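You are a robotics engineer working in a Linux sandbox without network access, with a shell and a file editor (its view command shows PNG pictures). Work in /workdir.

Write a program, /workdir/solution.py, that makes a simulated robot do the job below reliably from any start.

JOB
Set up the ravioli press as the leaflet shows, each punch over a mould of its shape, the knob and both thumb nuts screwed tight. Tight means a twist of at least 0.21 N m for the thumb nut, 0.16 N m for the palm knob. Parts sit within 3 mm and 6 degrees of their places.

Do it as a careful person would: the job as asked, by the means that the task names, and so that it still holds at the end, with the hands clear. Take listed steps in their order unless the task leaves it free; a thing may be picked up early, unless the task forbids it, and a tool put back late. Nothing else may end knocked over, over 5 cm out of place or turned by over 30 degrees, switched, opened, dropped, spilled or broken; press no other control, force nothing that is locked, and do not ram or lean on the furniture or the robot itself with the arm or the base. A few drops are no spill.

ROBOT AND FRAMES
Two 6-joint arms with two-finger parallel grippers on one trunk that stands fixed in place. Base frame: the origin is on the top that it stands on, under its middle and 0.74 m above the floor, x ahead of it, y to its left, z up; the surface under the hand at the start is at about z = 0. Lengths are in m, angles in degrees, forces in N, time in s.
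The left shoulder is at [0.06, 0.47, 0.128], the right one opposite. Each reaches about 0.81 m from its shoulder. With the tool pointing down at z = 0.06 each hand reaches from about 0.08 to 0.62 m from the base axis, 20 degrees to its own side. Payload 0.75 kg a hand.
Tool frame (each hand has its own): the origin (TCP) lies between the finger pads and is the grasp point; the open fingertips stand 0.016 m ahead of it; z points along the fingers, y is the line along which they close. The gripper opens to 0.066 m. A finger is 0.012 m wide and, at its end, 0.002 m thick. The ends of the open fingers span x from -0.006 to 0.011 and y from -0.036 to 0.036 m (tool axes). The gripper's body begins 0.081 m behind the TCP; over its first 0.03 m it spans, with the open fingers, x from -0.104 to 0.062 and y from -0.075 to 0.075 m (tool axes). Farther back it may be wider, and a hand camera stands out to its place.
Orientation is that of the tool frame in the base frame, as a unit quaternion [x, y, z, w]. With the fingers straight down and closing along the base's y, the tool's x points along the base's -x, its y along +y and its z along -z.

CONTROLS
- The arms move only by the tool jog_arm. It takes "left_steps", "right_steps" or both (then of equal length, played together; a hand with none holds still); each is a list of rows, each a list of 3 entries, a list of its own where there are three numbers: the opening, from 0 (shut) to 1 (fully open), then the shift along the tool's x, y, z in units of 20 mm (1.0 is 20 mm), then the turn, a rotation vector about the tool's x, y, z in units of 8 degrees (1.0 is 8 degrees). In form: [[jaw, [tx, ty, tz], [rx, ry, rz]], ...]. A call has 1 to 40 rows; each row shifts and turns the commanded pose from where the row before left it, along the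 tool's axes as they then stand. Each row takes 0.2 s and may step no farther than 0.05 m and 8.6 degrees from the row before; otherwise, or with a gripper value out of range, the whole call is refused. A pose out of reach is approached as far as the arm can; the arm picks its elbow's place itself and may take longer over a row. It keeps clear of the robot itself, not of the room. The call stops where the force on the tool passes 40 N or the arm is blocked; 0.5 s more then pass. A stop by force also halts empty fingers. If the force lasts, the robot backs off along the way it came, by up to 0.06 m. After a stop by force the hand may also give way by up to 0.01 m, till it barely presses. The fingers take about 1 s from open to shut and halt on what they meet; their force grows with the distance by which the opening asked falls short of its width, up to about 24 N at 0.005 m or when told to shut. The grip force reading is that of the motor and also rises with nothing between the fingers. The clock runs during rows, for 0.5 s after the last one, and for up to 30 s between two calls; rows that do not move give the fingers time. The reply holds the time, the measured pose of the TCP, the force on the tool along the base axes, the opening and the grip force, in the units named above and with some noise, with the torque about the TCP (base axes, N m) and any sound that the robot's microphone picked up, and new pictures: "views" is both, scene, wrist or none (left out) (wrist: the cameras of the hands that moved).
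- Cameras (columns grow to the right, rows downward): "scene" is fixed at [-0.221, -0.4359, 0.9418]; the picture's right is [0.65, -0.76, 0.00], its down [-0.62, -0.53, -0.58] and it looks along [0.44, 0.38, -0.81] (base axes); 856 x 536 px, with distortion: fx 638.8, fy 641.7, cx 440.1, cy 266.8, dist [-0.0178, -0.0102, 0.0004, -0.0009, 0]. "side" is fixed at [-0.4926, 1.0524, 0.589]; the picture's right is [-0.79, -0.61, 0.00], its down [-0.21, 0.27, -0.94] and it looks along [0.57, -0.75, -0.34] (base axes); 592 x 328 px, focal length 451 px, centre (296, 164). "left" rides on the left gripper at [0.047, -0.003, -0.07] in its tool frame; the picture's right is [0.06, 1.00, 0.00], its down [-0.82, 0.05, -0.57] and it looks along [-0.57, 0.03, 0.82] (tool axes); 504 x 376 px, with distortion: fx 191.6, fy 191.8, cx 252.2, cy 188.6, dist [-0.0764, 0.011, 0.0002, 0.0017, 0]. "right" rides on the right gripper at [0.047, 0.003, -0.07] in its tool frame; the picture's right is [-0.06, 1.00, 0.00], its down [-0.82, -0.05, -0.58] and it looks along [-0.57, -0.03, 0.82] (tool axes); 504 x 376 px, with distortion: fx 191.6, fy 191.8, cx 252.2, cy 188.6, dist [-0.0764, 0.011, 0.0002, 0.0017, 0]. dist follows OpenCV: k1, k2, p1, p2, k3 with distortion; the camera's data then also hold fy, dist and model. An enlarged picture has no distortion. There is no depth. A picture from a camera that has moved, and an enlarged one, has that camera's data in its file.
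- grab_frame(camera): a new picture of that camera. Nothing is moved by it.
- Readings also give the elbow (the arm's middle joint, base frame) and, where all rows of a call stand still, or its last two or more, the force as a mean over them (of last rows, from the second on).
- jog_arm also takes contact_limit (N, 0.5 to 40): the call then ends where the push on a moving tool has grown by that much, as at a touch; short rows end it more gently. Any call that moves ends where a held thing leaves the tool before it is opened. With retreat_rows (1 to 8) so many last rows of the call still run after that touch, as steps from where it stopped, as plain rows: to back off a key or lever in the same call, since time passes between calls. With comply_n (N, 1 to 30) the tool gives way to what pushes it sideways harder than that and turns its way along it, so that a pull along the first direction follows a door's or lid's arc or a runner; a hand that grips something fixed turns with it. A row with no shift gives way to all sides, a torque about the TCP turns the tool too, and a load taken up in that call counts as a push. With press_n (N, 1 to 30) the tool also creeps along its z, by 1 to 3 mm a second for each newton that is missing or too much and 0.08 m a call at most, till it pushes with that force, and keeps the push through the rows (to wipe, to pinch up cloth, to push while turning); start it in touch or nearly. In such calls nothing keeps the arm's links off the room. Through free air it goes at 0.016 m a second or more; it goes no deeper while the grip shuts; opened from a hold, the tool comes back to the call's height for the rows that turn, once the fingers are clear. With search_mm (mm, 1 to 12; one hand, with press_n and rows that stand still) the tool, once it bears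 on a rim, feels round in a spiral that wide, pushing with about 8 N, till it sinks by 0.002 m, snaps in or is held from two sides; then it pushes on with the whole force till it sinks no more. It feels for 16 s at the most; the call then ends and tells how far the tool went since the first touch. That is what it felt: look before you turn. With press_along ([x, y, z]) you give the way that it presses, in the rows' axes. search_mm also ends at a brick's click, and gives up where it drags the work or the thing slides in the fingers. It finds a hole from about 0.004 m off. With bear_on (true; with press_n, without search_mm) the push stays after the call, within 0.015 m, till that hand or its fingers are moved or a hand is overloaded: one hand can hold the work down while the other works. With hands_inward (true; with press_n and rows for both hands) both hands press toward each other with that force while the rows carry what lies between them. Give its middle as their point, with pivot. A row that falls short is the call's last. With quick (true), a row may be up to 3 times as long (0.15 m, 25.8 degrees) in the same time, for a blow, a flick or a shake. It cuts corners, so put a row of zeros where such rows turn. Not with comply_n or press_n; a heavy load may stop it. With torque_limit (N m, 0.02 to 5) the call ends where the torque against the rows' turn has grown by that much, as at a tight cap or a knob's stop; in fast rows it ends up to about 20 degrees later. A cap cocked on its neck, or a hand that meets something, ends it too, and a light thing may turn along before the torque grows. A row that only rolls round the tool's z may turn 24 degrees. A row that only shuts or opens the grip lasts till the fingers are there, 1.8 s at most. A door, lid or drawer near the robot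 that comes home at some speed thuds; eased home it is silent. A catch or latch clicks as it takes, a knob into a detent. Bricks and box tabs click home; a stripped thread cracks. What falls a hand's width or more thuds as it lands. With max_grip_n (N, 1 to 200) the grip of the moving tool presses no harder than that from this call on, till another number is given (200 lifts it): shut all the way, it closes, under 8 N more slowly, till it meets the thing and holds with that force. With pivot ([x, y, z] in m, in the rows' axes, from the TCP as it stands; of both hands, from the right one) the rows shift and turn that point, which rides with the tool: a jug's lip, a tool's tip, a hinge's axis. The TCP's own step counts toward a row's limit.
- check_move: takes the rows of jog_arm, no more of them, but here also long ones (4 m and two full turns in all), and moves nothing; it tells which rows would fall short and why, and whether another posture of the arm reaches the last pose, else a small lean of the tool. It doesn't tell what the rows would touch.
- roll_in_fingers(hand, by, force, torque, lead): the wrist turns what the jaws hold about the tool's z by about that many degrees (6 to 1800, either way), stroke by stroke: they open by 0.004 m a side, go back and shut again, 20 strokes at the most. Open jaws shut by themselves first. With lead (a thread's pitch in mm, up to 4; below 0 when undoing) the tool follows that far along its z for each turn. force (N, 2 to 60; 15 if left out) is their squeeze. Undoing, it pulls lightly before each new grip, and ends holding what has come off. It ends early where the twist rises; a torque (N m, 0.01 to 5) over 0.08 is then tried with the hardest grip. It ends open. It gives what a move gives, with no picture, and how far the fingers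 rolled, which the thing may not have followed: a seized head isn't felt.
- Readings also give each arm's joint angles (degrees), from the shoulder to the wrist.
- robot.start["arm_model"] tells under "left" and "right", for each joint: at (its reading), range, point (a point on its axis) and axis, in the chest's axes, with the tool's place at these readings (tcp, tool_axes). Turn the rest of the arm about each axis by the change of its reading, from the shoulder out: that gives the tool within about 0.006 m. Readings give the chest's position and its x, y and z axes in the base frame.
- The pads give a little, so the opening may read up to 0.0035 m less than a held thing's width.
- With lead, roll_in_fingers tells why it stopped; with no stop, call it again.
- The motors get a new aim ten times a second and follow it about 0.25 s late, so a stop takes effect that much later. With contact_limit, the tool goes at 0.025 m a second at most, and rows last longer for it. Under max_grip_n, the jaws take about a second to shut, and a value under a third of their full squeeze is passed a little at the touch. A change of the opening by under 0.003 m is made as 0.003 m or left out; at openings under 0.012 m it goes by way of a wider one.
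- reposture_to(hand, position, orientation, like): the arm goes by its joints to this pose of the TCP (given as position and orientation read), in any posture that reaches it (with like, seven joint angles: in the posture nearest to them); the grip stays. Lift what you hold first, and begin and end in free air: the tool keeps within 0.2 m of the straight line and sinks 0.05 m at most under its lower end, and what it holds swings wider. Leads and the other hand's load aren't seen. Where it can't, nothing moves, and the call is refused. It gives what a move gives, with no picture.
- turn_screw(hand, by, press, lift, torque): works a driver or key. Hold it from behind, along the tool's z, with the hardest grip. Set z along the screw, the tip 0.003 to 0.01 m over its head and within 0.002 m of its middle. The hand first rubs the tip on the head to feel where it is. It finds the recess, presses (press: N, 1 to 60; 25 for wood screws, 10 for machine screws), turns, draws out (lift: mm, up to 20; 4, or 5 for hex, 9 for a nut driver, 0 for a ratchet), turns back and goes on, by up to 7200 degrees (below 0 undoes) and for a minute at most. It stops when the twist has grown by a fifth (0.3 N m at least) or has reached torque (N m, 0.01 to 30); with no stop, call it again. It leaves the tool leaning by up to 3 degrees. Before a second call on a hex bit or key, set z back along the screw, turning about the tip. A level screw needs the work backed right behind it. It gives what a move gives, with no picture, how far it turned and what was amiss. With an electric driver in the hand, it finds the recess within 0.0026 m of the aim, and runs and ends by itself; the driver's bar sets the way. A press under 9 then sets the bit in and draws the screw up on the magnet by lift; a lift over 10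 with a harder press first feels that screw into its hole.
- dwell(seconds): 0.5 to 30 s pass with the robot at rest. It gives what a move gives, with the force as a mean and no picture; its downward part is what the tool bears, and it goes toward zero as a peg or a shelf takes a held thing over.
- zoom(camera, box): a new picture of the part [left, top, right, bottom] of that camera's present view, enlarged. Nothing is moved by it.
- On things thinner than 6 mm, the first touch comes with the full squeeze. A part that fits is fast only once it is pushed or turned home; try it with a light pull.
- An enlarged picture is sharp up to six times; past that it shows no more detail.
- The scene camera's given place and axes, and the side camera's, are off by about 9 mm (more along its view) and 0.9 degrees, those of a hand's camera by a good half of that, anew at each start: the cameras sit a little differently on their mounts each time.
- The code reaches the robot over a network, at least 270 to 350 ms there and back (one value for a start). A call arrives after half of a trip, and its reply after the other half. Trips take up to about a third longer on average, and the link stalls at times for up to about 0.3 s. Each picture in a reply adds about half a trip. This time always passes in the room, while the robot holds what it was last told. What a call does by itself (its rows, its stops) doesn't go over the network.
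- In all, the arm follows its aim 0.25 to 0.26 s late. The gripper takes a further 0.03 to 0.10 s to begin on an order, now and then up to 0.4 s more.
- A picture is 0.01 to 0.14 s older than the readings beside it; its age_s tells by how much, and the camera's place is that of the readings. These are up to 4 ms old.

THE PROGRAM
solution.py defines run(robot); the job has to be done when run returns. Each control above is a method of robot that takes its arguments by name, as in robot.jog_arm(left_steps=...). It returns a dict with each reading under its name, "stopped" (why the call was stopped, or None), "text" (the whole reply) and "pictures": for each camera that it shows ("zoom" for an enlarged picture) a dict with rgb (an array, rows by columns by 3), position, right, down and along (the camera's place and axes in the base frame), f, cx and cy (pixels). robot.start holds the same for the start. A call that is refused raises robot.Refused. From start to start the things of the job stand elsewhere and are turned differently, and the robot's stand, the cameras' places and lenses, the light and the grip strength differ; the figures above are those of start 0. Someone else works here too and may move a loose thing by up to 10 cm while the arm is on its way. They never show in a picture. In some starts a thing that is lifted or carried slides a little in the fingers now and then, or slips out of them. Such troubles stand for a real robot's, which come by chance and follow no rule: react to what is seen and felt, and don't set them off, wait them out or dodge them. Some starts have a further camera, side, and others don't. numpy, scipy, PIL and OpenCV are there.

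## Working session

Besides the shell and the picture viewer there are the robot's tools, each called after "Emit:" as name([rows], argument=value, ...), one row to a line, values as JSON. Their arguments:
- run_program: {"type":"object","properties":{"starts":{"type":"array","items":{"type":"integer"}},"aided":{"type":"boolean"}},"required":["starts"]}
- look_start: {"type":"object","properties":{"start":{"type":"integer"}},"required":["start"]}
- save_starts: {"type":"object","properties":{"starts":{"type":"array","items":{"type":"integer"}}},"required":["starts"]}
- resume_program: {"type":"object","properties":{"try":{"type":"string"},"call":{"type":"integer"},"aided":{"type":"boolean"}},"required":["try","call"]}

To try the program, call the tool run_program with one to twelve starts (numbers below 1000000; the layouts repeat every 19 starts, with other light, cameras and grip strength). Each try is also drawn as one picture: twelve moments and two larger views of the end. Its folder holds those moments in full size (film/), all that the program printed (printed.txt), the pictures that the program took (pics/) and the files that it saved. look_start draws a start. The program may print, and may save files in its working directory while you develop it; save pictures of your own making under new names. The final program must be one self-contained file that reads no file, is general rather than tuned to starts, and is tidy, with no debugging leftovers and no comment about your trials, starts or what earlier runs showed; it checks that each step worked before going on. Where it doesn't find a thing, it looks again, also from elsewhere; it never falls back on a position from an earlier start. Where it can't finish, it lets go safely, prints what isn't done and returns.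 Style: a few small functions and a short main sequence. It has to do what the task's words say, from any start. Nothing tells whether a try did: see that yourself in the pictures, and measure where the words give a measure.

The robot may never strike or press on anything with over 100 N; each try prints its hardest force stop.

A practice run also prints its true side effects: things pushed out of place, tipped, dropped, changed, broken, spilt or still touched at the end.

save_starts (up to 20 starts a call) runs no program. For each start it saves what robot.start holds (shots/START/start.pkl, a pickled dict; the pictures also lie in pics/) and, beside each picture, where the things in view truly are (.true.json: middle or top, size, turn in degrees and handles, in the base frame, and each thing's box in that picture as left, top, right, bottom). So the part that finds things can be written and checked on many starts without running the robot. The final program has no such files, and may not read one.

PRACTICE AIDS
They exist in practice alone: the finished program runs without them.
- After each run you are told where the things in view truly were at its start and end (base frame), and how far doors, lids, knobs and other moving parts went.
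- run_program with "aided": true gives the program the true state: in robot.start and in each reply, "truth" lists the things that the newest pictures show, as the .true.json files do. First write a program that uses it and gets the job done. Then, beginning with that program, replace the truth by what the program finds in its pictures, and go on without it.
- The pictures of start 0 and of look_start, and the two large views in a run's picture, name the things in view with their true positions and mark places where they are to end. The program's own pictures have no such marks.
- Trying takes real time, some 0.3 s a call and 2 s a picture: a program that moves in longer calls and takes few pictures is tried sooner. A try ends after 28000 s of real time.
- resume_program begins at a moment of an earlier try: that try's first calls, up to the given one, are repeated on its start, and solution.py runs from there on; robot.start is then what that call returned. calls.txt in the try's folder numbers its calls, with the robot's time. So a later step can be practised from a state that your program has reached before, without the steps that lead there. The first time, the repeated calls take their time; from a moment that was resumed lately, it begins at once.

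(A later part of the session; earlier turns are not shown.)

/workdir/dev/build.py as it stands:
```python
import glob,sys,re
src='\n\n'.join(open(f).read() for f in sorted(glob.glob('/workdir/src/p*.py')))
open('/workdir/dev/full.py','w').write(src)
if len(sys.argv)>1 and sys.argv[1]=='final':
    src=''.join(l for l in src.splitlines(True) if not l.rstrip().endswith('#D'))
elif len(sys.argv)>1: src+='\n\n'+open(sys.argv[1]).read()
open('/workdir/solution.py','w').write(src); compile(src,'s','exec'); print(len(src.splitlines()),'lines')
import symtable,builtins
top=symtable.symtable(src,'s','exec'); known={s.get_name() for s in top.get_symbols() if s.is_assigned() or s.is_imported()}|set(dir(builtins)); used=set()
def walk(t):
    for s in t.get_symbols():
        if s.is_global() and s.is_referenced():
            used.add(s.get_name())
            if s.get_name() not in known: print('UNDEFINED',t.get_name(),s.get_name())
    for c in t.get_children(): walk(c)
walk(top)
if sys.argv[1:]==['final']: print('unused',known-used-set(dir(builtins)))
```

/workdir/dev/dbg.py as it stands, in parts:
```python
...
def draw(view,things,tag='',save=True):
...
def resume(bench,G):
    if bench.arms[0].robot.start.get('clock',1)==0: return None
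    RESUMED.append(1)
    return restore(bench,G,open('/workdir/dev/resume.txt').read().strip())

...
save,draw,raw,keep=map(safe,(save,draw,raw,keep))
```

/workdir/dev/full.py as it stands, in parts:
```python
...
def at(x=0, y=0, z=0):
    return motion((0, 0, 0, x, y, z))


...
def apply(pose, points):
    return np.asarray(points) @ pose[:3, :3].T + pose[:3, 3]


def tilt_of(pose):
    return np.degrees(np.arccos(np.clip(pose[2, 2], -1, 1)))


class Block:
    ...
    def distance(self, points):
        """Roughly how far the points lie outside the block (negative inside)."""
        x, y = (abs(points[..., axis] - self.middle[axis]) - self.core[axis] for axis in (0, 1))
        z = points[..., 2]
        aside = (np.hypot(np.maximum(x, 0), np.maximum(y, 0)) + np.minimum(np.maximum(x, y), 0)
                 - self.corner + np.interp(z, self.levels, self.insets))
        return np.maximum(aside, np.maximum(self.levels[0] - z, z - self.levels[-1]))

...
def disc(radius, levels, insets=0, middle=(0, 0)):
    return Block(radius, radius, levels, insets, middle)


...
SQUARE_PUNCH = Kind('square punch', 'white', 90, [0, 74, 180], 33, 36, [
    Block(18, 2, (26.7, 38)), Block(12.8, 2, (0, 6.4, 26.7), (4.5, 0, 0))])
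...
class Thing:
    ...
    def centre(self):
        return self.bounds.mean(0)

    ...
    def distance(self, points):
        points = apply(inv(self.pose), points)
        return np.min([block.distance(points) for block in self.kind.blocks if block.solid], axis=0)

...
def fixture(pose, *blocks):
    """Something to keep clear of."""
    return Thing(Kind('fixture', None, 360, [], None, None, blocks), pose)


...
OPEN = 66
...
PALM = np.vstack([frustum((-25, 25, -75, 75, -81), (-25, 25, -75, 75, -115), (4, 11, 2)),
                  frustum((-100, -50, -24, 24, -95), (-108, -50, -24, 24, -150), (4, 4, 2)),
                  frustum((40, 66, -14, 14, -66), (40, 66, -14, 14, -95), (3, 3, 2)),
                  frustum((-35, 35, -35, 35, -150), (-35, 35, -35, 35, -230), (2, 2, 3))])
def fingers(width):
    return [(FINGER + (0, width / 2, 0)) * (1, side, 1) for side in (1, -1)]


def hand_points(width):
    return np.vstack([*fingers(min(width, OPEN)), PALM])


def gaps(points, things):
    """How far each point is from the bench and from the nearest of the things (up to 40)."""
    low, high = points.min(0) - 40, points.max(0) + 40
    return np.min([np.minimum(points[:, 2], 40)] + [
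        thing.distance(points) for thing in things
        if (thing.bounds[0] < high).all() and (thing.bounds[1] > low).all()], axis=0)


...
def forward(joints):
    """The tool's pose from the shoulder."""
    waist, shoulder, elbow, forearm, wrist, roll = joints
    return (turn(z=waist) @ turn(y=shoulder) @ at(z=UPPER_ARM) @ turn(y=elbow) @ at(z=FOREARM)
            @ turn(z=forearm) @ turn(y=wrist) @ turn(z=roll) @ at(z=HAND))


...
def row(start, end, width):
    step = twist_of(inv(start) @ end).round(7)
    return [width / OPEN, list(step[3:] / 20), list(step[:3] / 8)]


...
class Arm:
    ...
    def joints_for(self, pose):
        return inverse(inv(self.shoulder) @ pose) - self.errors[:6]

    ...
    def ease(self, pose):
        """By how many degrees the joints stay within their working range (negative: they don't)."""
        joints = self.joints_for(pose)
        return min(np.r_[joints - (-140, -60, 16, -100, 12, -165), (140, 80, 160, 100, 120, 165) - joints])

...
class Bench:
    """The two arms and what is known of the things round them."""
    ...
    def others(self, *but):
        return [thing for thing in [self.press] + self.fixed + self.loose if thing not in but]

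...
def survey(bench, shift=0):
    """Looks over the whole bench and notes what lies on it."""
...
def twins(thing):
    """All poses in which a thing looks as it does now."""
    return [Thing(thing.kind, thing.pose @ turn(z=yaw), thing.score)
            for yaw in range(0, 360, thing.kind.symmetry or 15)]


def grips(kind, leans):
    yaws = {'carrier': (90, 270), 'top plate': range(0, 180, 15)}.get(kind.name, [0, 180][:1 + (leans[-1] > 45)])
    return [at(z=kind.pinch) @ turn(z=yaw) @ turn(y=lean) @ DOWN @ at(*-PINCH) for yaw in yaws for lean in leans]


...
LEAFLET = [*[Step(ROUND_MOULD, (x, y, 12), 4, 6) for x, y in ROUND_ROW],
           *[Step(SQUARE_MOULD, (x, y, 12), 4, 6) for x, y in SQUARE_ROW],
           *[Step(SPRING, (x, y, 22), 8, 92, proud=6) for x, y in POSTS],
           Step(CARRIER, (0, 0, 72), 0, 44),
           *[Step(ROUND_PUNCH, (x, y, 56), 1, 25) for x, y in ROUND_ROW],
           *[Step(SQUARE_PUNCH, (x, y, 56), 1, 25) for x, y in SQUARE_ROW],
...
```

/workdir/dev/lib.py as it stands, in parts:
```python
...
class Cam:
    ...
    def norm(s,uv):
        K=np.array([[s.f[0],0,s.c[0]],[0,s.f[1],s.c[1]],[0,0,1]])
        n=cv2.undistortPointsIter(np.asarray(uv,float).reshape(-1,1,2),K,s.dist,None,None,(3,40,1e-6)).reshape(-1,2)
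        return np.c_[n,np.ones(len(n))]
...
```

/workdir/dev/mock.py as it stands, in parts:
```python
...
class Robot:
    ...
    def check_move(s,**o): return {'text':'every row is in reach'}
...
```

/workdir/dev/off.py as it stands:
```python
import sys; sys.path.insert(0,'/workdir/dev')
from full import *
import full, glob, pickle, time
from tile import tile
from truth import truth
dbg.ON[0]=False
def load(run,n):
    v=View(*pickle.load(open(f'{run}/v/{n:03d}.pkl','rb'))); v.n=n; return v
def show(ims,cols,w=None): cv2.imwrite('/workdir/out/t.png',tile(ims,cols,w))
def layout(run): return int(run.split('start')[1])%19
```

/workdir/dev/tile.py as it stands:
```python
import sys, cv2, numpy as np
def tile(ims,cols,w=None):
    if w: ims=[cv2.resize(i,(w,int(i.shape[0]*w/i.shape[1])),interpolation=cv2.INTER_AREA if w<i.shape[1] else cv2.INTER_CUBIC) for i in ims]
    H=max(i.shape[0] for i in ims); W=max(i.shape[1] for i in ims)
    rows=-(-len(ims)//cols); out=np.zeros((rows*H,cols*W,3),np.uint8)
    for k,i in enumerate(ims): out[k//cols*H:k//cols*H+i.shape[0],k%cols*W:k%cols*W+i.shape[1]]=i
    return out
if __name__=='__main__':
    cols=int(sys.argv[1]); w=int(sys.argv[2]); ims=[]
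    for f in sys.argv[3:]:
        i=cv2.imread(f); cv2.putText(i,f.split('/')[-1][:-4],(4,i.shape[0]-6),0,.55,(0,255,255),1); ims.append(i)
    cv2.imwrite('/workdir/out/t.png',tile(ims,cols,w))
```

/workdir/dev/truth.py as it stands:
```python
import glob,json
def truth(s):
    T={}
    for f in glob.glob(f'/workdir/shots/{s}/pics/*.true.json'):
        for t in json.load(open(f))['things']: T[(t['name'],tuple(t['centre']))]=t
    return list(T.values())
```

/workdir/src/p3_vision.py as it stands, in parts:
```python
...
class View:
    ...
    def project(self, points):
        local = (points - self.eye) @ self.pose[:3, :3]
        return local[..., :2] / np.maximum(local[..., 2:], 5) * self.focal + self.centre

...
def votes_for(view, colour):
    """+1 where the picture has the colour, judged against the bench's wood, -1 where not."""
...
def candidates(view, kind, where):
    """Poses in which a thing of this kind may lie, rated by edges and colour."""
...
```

View /workdir/out/t.png

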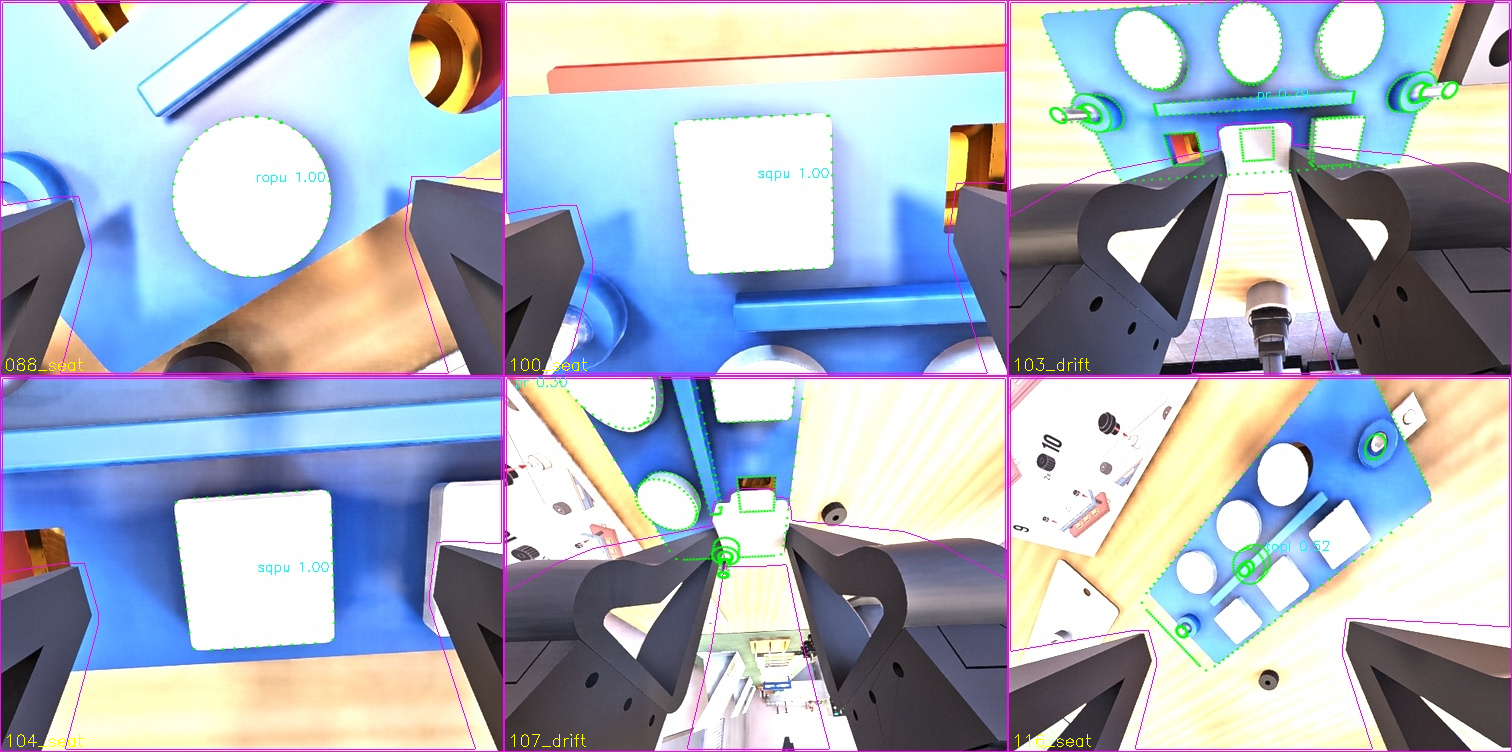

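```bash
cd /workdir; python - <<'EOF'
import pickle
d=pickle.load(open('/workdir/shots/0/start.pkl','rb'))
print([j['range'] for j in d['arm_model']['right']['joints']] if 'joints' in d['arm_model']['right'] else d['arm_model']['right'])
EOF
python dev/sm.py runs/021_start95 550 620 'settle|SEAT|travel left' | grep -vE 'travel right 2[0-9][0-9]' | cut -c1-200; for r in 95 104; do grep found runs/021_start$r/log.txt | while read l; do echo "${l:0:6} $(echo "$l" | tr ';' '\n' | grep -E 'punch' | grep -vE ' t[0-3] 0.[6-9]' | tr '\n' ';')"; done; done
```

```text
{'at': [-0.12, -3.2, 0.0, 84.06, 0.09, 99.88, -0.24], 'range': [[-175.0, 175.0], [-104.0, 70.0], [0.0, 0.0], [2.0, 178.0], [-175.0, 175.0], [-105.0, 126.0], [-175.0, 175.0]], 'point': [[0.06, -0.47, -0.048], [0.06, -0.47, 0.0], [0.06, -0.47, 0.0], [0.1027, -0.4701, 0.3029], [0.3001, -0.4705, 0.3347], [0.3989, -0.4707, 0.3506], [0.3975, -0.4705, 0.2458]], 'axis': [[0.0, 0.0, 1.0], [0.0021, 1.0, 0.0], [0.0, 0.0, 0.0], [0.0021, 1.0, 0.0], [0.9873, -0.0021, 0.1589], [0.0018, 1.0, 0.0015], [-0.0128, 0.0015, -0.9999]], 'slides': [False, False, False, False, False, False, False], 'tcp': [0.3964, -0.4704, 0.1508], 'tool_axes': [[-0.9999, -0.0015, 0.012], [-0.0015, 1.0, 0.0016], [-0.012, 0.0015, -0.9999]]}
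551 found tray [324.0 -549.0 13.0] t4 0.80; top plate [501.0 380.0 19.0] t0 0.94; square punch [351.0 -259.0 19.0] t1 0.93; square punch [528.0 -247.0
551 plan round punch [427.0 -181.3 20.1 ] 73.69 False
551 relay [230.0 0.0 19.0] 0.00 25.01 right 50.00
552 travel right 105.00 [438.9 -184.6 66.4] [29.8 62.7 35.0 16.4 113.2 -87.2]
554 measure 0.05 [-0.2 -1.5 -0.1] 72.95
554 SETBACK round punch it was not where it had been
555 !! jog_arm None | right hand out of reach, approached as far as the arm can: row 7 (row 7: joint 5 at its end (1 is at the shoulder); short by 0.01 m and 0.0 degrees) right joints allow a turn abo
558 !! jog_arm None | right hand out of reach, approached as far as the arm can: row 1 (row 1: joint 5 at its end (1 is at the shoulder); short by 0.01 m and 4.0 degrees) right joints allow a turn abo
563 !! jog_arm None | right hand out of reach, approached as far as the arm can: row 2 (row 2: joint 5 at its end (1 is at the shoulder); short by 0.02 m and 8.0 degrees) right joints allow a turn abo
566 !! jog_arm None | right hand out of reach, approached as far as the arm can: row 15 (row 15: joint 5 at its end (1 is at the shoulder); short by 0.00 m and 1.0 degrees) right joints allow a turn a
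567 !! jog_arm None | right hand out of reach, approached as far as the arm can: row 1 (row 1: joint 5 at its end (1 is at the shoulder); short by 0.01 m and 5.0 degrees) right joints allow a turn abo
569 !! jog_arm None | right hand out of reach, approached as far as the arm can: row 2 (row 2: joint 5, 6 at its end (1 is at the shoulder); short by 0.00 m and 3.0 degrees) right joints allow a turn 
570 !! jog_arm None | right hand out of reach, approached as far as the arm can: row 1 (row 1: joint 5 at its end (1 is at the shoulder); short by 0.01 m and 5.0 degrees) right joints allow a turn abo
572 !! jog_arm None | right hand out of reach, approached as far as the arm can: row 1 (row 1: joint 5, 6 at its end (1 is at the shoulder); short by 0.00 m and 4.0 degrees) right joints allow a turn 
575 !! jog_arm None | right hand out of reach, approached as far as the arm can: row 2 (row 2: joint 5 at its end (1 is at the shoulder); short by 0.01 m and 6.0 degrees) right joints allow a turn abo
577 !! jog_arm None | right hand out of reach, approached as far as the arm can: row 16 (row 16: joint 5 at its end (1 is at the shoulder); short by 0.03 m and 5.0 degrees) right joints allow a turn a
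579 !! jog_arm None | right hand out of reach, approached as far as the arm can: row 14 (row 14: joint 5 at its end (1 is at the shoulder); short by 0.03 m and 8.0 degrees) right joints allow a turn a
585 !! jog_arm None | right hand out of reach, approached as far as the arm can: row 3 (row 3: joint 6 at its end (1 is at the shoulder); short by 0.01 m and 6.0 degrees) right joints allow a turn abo
586 !! jog_arm None | right hand out of reach, approached as far as the arm can: row 12 (row 12: joint 5 at its end (1 is at the shoulder); short by 0.00 m and 3.0 degrees) right joints allow a turn a
589 !! jog_arm None | right hand out of reach, approached as far as the arm can: row 11 (row 11: joint 6 at its end (1 is at the shoulder); short by 0.02 m and 8.0 degrees) right joints allow a turn a
593 !! jog_arm None | right hand out of reach, approached as far as the arm can: row 7 (row 7: joint 6 at its end (1 is at the shoulder); short by 0.01 m and 9.0 degrees) right joints allow a turn abo
594 !! jog_arm None | right hand out of reach, approached as far as the arm can: row 14 (row 14: joint 5 at its end (1 is at the shoulder); short by 0.00 m and 2.0 degrees) right joints allow a turn a
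597 !! jog_arm None | right hand out of reach, approached as far as the arm can: row 21 (row 21: joint 6 at its end (1 is at the shoulder); short by 0.00 m and 0.0 degrees) right joints allow a turn a
601 !! jog_arm None | right hand out of reach, approached as far as the arm can: row 2 (row 2: joint 6 at its end (1 is at the shoulder); short by 0.00 m and 2.0 degrees) right joints allow a turn abo
607 found tray [325.0 -547.0 13.0] t0 0.54; top plate [504.0 377.0 19.0] t1 0.92; square punch [489.0 -73.0 19.0] t0 0.65; round punch [423.0 -182.0 2
610 found tray [328.0 -551.0 12.0] t1 0.98;
613 found thumb nut [489.0 57.0 8.0] t1 0.54;
613 plan round punch [423.4 -181.6 20.3] 74.89 False
613 relay [230.0 0.0 19.0] 0.00 15.12 right 30.00
614 travel right 90.00 [438.7 -193.3 62.1] [21.0 52.5 59.4 35.6 94.0 56.3]
615 !! jog_arm stopped in row 14 (right hand): the force on the tool passed its limit at 42 N (the readings are from after the stop); the commanded pose is now the measured one | right joints allow a 
615 SETBACK round punch stopped in row 14 (right hand): the force on the tool passed its limit at 42 N (the readings are from after the stop); the com
[58 90  round punch [ 426. -182.   20.] t73 0.68;
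[213 2  square punch [ 427. -183.   19.] t76 0.68;
[450 6  square punch [ 426. -183.   19.] t76 0.67;
[483 6 [483 660s] SETBACK round punch it was not found;
[517 7  square punch [ 426. -183.   19.] t76 0.59;
[517 7 [517 701s] SETBACK round punch it was not found;
[551 7  round punch [ 427. -181.   20.] t74 0.62;
[607 8  round punch [ 423. -182.   20.] t75 0.56;
[610 8 
[613 8 
[650 8  square punch [ 427. -183.   19.] t74 0.53;
[653 9 [653 903s] found round punch [ 426. -182.   20.] t75 0.40;
[653 9 [653 903s] SETBACK round punch it was not found;
[59 93 
[502 7 
[502 7 [502 707s] SETBACK square punch it was not found;
[536 7 
[536 7 [536 753s] SETBACK square punch it was not found;
[570 7  square punch [235. -50.  19.] t74 0.51;
[573 8 [573 806s] found square punch [234. -50.  19.] t72 0.55;
```

```bash
cd /workdir; cat > /tmp/a.py <<'EOF'
import sys; sys.path.insert(0,'/workdir/dev')
from off import *
import re
ims=[]
run='runs/021_start104'; P=np.array([235,-50,19.])
ns=[int(f[-14:-11]) for f in sorted(glob.glob(run+'/d/*survey.jpg'))][14:]
for n in ns:
    v=load(run,n); u=v.project(P)
    if (u>10).all() and (u<(494,366)).all():
        c=sorted(candidates(v,SQUARE_PUNCH,lambda p:norm(p-P)<50),key=lambda t:-t.score)
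        print(n,u.round(),[(round(t.score,2),round(tilt_of(t.pose))) for t in c[:3]])
        im=dbg.draw(v,c[:1]); vo=votes_for(v,'white'); im2=np.repeat(((vo+1)*127).astype(np.uint8)[...,None],3,2)
        for i in (v.rgb[:,:,::-1].astype(np.uint8),im,im2): ims.append(cv2.resize(cv2.getRectSubPix(i,(130,130),tuple(u)),(250,250)))
show(ims[:18],6)
EOF
python /tmp/a.py; cp out/t.png out/t1.png; python dev/tile.py 2 504 $(ls runs/021_start95/d/*measure.jpg | tail -1) $(ls runs/021_start104/d/*measure.jpg | sed -n 16p)
```

```text
88 [347. 337.] [(np.float64(0.25), 75), (np.float64(0.24), 0), (np.float64(0.18), 179)]
91 [369. 154.] [(np.float64(0.24), 0), (np.float64(0.17), 74), (np.float64(0.12), 180)]
95 [ 59. 333.] []
104 [315. 311.] [(np.float64(0.21), 0), (np.float64(0.2), 74), (np.float64(0.14), 180)]
105 [473. 266.] [(np.float64(0.26), 74), (np.float64(0.22), 179), (np.float64(0.19), 0)]
107 [328. 105.] [(np.float64(0.27), 74), (np.float64(0.2), 179), (np.float64(0.15), 0)]
111 [ 84. 307.] []
114 [ 34. 100.] [(np.float64(0.12), 180), (np.float64(0.1), 74), (np.float64(0.08), 0)]
120 [366. 352.] [(np.float64(0.51), 74), (np.float64(0.24), 0), (np.float64(0.23), 179)]
123 [394. 184.] [(np.float64(0.31), 0), (np.float64(0.18), 74), (np.float64(0.13), 180)]
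127 [ 43. 350.] []
134 [249. 189.] [(np.float64(0.55), 72), (np.float64(0.16), 0), (np.float64(0.13), 180)]
```

View /workdir/out/t1.png

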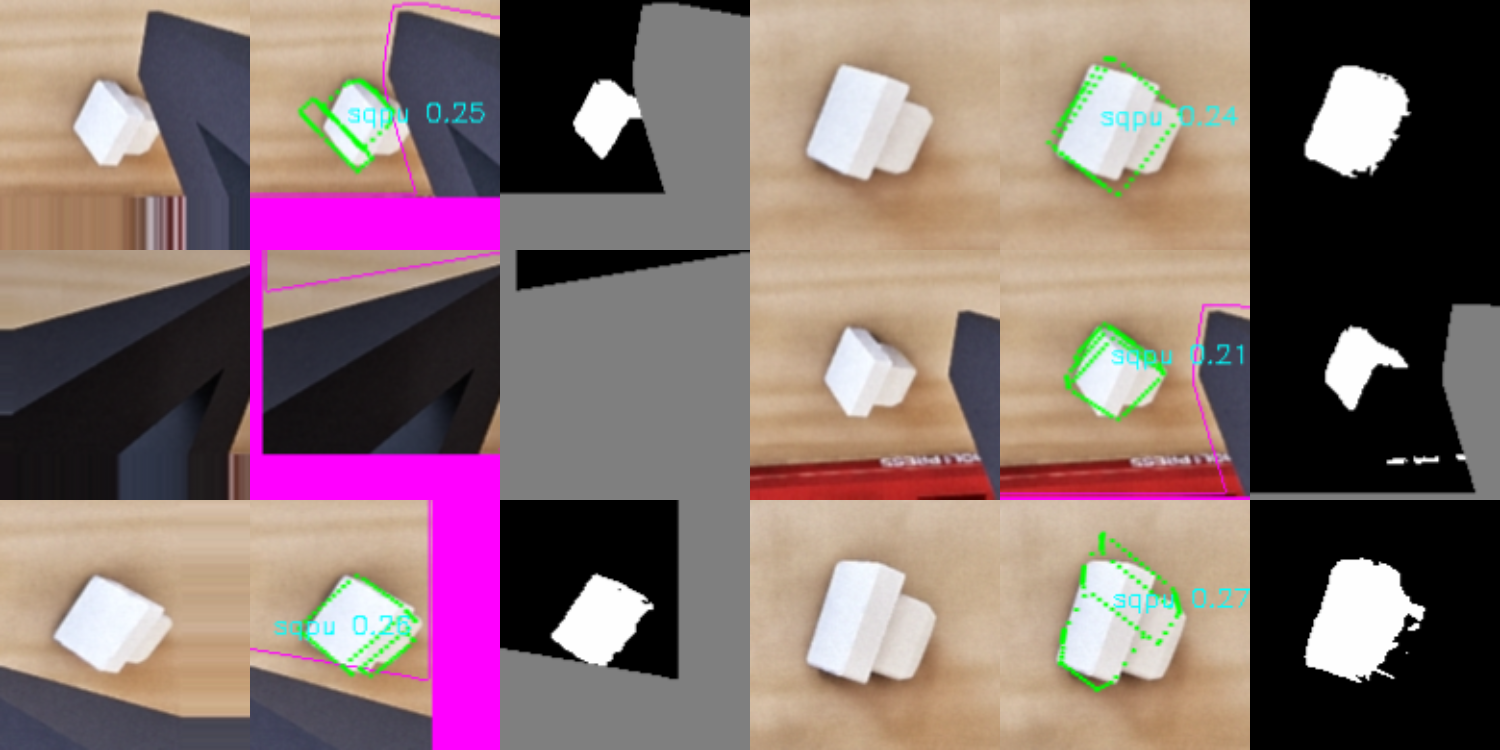

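View /workdir/out/t.png

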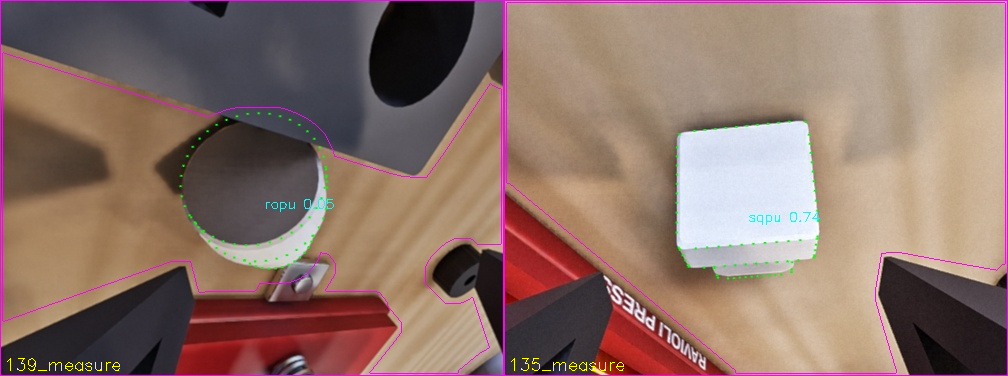

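```bash
cd /workdir; cat dev/truth.py | head -20; cat > /tmp/a.py <<'EOF'
import sys; sys.path.insert(0,'/workdir/dev')
from off import *
import json,re
for s in range(19):
    seen={}
    for f in glob.glob(f'shots/{s}/pics/*.true.json'):
        d=json.load(open(f)); d=d if isinstance(d,list) else d.get('things',d)
        for t in d:
            m=t.get('middle') or t.get('top'); seen[tuple(m)]=t
    out=[]
    for m,t in seen.items():
        v=np.array(m[:2])*1000-(60,470*np.sign(m[1])); r=norm(v)
        if r<185: out.append('%s r%.0f a%.0f'%(t['name'],r,np.degrees(np.arctan2(v[1],v[0])))+(' y%.0f'%((t.get('turn',t.get('turn_degrees',0))-np.degrees(np.arctan2(v[1],v[0]))+45)%90-45) if 'square' in t['name'] else ''))
    print(s,out)
print(t)
D=[x for x in pickle.load(open('runs/018_start83/cm.pkl','rb')) if not x[0]]
plate=fixture(at(60,-470),disc(112,(0,8))); body=fixture(at(60,-470),disc(75,(8,160)))
R=np.array([[plate.distance(apply(p,np.vstack(fingers(66)))).min(),body.distance(apply(p,np.vstack(fingers(66)))).min(),body.distance(apply(p,PALM)).min(),j[2],j[4],j[1],'every' in r['text']] for _,p,j,r in D])
ok=R[R[:,-1]==1]; print('ok mins',np.sort(ok,0)[:4].round(),'max',np.sort(ok,0)[-2:].round())
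bad=R[R[:,-1]==0]; print(len(ok),len(bad)); print(bad[bad[:,2]>45].round())
EOF
python /tmp/a.py
```

```text
import glob,json
def truth(s):
    T={}
    for f in glob.glob(f'/workdir/shots/{s}/pics/*.true.json'):
        for t in json.load(open(f))['things']: T[(t['name'],tuple(t['centre']))]=t
    return list(T.values())Traceback (most recent call last):
  File "/tmp/a.py", line 9, in <module>
    m=t.get('middle') or t.get('top'); seen[tuple(m)]=t
                                            ~~~~~^^^
TypeError: 'NoneType' object is not iterable
```

```bash
cd /workdir; sed -i "s/t.get('middle') or t.get('top')/t['centre']/; s/t.get('turn',t.get('turn_degrees',0))/t.get('turn',t.get('yaw',0))/" /tmp/a.py; python /tmp/a.py
```

```text
0 ['round punch r137 a48']
1 []
2 ['round mould r169 a76']
3 ['square mould r167 a77 y8']
4 ['square mould r151 a47 y6']
5 []
6 []
7 ['round punch r136 a28']
8 ['round mould r143 a59']
9 ['square mould r165 a40 y30']
10 []
11 ['square mould r181 a77 y21']
12 ['square punch r140 a28 y-26']
13 []
14 ['round punch r180 a67']
15 ['square mould r175 a86 y2']
16 ['round punch r128 a81']
17 ['square mould r139 a31 y-43', 'punch carrier r181 a-54']
18 ['round mould r171 a52']
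{'name': 'coil spring', 'centre': [0.183, 0.054, 0.025], 'size': [0.019, 0.019, 0.05], 'yaw': 100.0, 'tilt': 0, 'foot_top_z': [0.0, 0.05], 'box': [261, 3, 280, 30]}
ok mins [[  2.  30. -25. 112.  24. -31.   1.]
 [  8.  31. -13. 114.  31. -21.   1.]
 [  8.  36. -13. 114.  33. -20.   1.]
 [ 10.  36. -11. 115.  35. -20.   1.]] max [[ 91. 128. 125. 150.  77.  24.   1.]
 [100. 137. 130. 154.  77.  24.   1.]]
221 245
[]
```

```bash
cd /workdir; cat > dev/x.py <<'EOF'
def run(robot):
    robot = dbg.Spy(robot)
    bench = Bench(robot, [step.kind for step in LEAFLET])
    dbg.resume(bench, globals())
    arm = bench.arms[1]
    part = min(bench.loose, key=lambda t: norm(t.centre - (179, -398, 10)))
    dbg.log([(t.kind.name, t.centre.round()) for t in bench.loose if norm(t.centre - part.centre) < 250])
    for twin in twins(part):
        for grip, lean in zip(grips(part.kind, range(-36, 37, 12)), range(-36, 37, 12)):
            pose = twin.pose @ grip
            pts = apply(pose, hand_points(58))
            room = np.min([gaps(pts + (0, 0, z), bench.others(part)) for z in (0, 15, 30)], axis=0)
            inward = (arm.shoulder - pose)[:2, 3]
            way = [*np.linspace(arm.aim, arm.joints_for(at(z=80) @ pose), 4), arm.joints_for(pose), arm.joints_for(at(*6 * inward / norm(inward)) @ pose)]
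            text = robot.check_move(right_steps=[row(forward(a), forward(b), OPEN) for a, b in zip(way, way[1:])])['text']
            dbg.log(lean, arm.joints_for(pose).round(), round(arm.ease(pose)), round(room[:-len(PALM)].min()), round(room[-len(PALM):].min()), text.replace('right hand would fall short: ', '')[:85])
EOF
python dev/build.py dev/x.py; echo /workdir/runs/021_start112/s/171.pkl > dev/resume.txt
```

```text
1150 lines
```

Emit:
resume_program(try="021_start112", call=171)

```text
start 112: the program ran to its end; ended at 362 s after 28 calls; force stops 0; side effects: none; picture: runs/022_start112/film.png
truly, at the start (base frame, m): round mould middle [0.479, -0.077, 0.01], turned -48.0 degrees; round punch middle [0.194, -0.299, 0.019], turned -177.0 degrees; round mould middle [0.132, -0.235, 0.01], turned -75.0 degrees; round punch middle [0.278, -0.297, 0.019], turned 57.0 degrees; round mould middle [0.246, -0.213, 0.01], turned -2.0 degrees; round punch middle [0.571, -0.316, 0.019], turned 71.0 degrees; square mould middle [0.106, 0.026, 0.01], turned -82.0 degrees; square punch middle [0.419, -0.165, 0.019], turned -78.0 degrees; square mould middle [0.179, -0.398, 0.01], turned 168.0 degrees; square punch middle [0.37, -0.361, 0.02], turned 1.0 degrees; square mould middle [0.245, -0.056, 0.01], turned 114.0 degrees; square punch middle [0.651, -0.298, 0.019], turned 62.0 degrees; punch carrier middle [0.167, 0.324, 0.011], turned -166.0 degrees; top plate middle [0.45, 0.291, 0.019], turned -87.0 degrees; coil spring middle [0.5, 0.013, 0.025], turned -178.0 degrees; coil spring middle [0.236, 0.146, 0.025], turned -48.0 degrees
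truly, at the end (base frame, m): round mould middle [0.411, 0.062, 0.022], turned 15.0 degrees; round punch middle [0.194, -0.299, 0.019], turned -177.0 degrees; round mould middle [0.41, 0.0, 0.022], turned -92.0 degrees; round punch middle [0.278, -0.297, 0.019], turned 57.0 degrees; round mould middle [0.411, -0.062, 0.022], turned -33.0 degrees; round punch middle [0.571, -0.316, 0.019], turned 71.0 degrees; square mould middle [0.106, 0.026, 0.01], turned -82.0 degrees; square punch middle [0.419, -0.165, 0.019], turned -78.0 degrees; square mould middle [0.179, -0.398, 0.01], turned 168.0 degrees; square punch middle [0.37, -0.361, 0.02], turned 1.0 degrees; square mould middle [0.349, -0.062, 0.022], turned -180.0 degrees; square punch middle [0.651, -0.298, 0.019], turned 62.0 degrees; punch carrier middle [0.167, 0.324, 0.011], turned -166.0 degrees; top plate middle [0.45, 0.291, 0.019], turned -87.0 degrees; coil spring middle [0.5, 0.013, 0.025], turned -178.0 degrees; coil spring middle [0.236, 0.146, 0.025], turned -48.0 degrees
```

```bash
cd /workdir; sed -E 's/ +/ /g; s/\. / /g' runs/022_start112/log.txt | cut -d' ' -f3- | cut -c1-260
```

```text
[('tray', array([ 317., -556., 12.])), ('square mould', array([ 174., -398., 10.])), ('round punch', array([ 275., -300., 19.])), ('round punch', array([ 191., -300., 19.])), ('square punch', array([ 365., -364., 19.])), ('thumb nut', array([ 165., -172., 8.])
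-36 [ -27 -18 159 41 55 -132.] 1 -23 -56 row 3, 4, 5 (row 3: the arm would meet the robot's body; short by 0.006 m and 1.0 deg
-24 [ -3 -25 156 29 48 -100.] 4 -14 -39 row 4, 5 (row 4: the arm would meet the robot's body; short by 0.081 m and 0.0 degree
-12 [ 19 -24 153 12 45 -67.] 7 -2 -20 row 4, 5 (row 4: the arm would meet the robot's body; short by 0.079 m and 0.0 degree
0 [ 34 -16 148 -2 48 -42.] 12 0 5 row 4, 5 (row 4: the arm would meet the robot's body; short by 0.077 m and 0.0 degree
12 [ 44 -7 142 -9 54 -28.] 18 2 20 row 4, 5 (row 4: the arm would meet the robot's body; short by 0.076 m and 0.0 degree
24 [ 50 4 137 -13 61 -20.] 23 2 28 row 4, 5 (row 4: the arm would meet the robot's body; short by 0.075 m and 0.0 degree
36 [ 54 14 131 -15 69 -14.] 29 1 15 row 4, 5 (row 4: the arm would meet the robot's body; short by 0.075 m and 0.0 degree
-36 [ 11 12 133 13 69 -165.] 0 1 25 row 4, 5 (row 4: the arm would meet the robot's body; short by 0.077 m and 0.0 degree
-24 [ 16 2 138 11 62 -159.] 6 1 12 row 4, 5 (row 4: the arm would meet the robot's body; short by 0.075 m and 0.0 degree
-12 [ 23 -8 143 7 55 -149.] 16 1 2 row 4, 5 (row 4: the arm would meet the robot's body; short by 0.076 m and 0.0 degree
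0 [ 34 -17 148 -2 49 -132.] 12 0 -6 row 4, 5 (row 4: the arm would meet the robot's body; short by 0.075 m and 0.0 degree
12 [ 51 -23 153 -16 46 -106.] 7 -7 -28 row 4, 5 (row 4: the arm would meet the robot's body; short by 0.072 m and 0.0 degree
24 [ 74 -23 156 -32 49 -73.] 4 -17 -42 row 4, 5 (row 4: the arm would meet the robot's body; short by 0.072 m and 0.0 degree
36 [ 95 -13 157 -42 55 -43.] 3 -23 -50 row 3, 4, 5 (row 3: the arm would meet the robot's body; short by 0.009 m and 2.0 deg
-36 [ 54 13 132 -15 70 165.] 0 2 -1 row 4, 5 (row 4: the arm would meet the robot's body; short by 0.073 m and 0.0 degree
-24 [ 49 2 137 -13 62 160.] 5 2 10 row 4, 5 (row 4: the arm would meet the robot's body; short by 0.073 m and 0.0 degree
-12 [ 43 -8 143 -9 55 151.] 14 1 -3 row 4, 5 (row 4: the arm would meet the robot's body; short by 0.074 m and 0.0 degree
0 [ 33 -17 148 -2 49 136.] 12 0 -6 row 4, 5 (row 4: the arm would meet the robot's body; short by 0.075 m and 0.0 degree
12 [ 16 -24 153 12 45 110.] 7 -7 -26 row 4, 5 (row 4: the arm would meet the robot's body; short by 0.076 m and 0.0 degree
24 [ -6 -25 157 29 49 76.] 3 -18 -42 row 4, 5 (row 4: the arm would meet the robot's body; short by 0.079 m and 0.0 degree
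36 [-30 -16 159 40 55 44.] 1 -26 -58 row 3, 4, 5 (row 3: the arm would meet the robot's body; short by 0.008 m and 4.0 deg
-36 [ 92 -15 157 -43 56 134.] 3 -21 -50 row 3, 4, 5 (row 3: the arm would meet the robot's body; short by 0.005 m and 2.0 deg
-24 [ 71 -23 156 -32 49 104.] 4 -14 -39 row 4, 5 (row 4: the arm would meet the robot's body; short by 0.071 m and 0.0 degree
-12 [ 49 -23 152 -16 45 71.] 8 -3 -24 row 4, 5 (row 4: the arm would meet the robot's body; short by 0.071 m and 0.0 degree
0 [ 33 -16 148 -2 48 46.] 12 0 0 row 4, 5 (row 4: the arm would meet the robot's body; short by 0.073 m and 0.0 degree
12 [ 22 -7 143 7 54 30.] 17 1 19 row 4, 5 (row 4: the arm would meet the robot's body; short by 0.074 m and 0.0 degree
24 [ 15 3 137 11 61 21.] 23 1 34 row 4, 5 (row 4: the arm would meet the robot's body; short by 0.074 m and 0.0 degree
36 [ 11 13 132 13 68 15.] 28 1 16 row 4, 5 (row 4: the arm would meet the robot's body; short by 0.076 m and 0.0 degree
```

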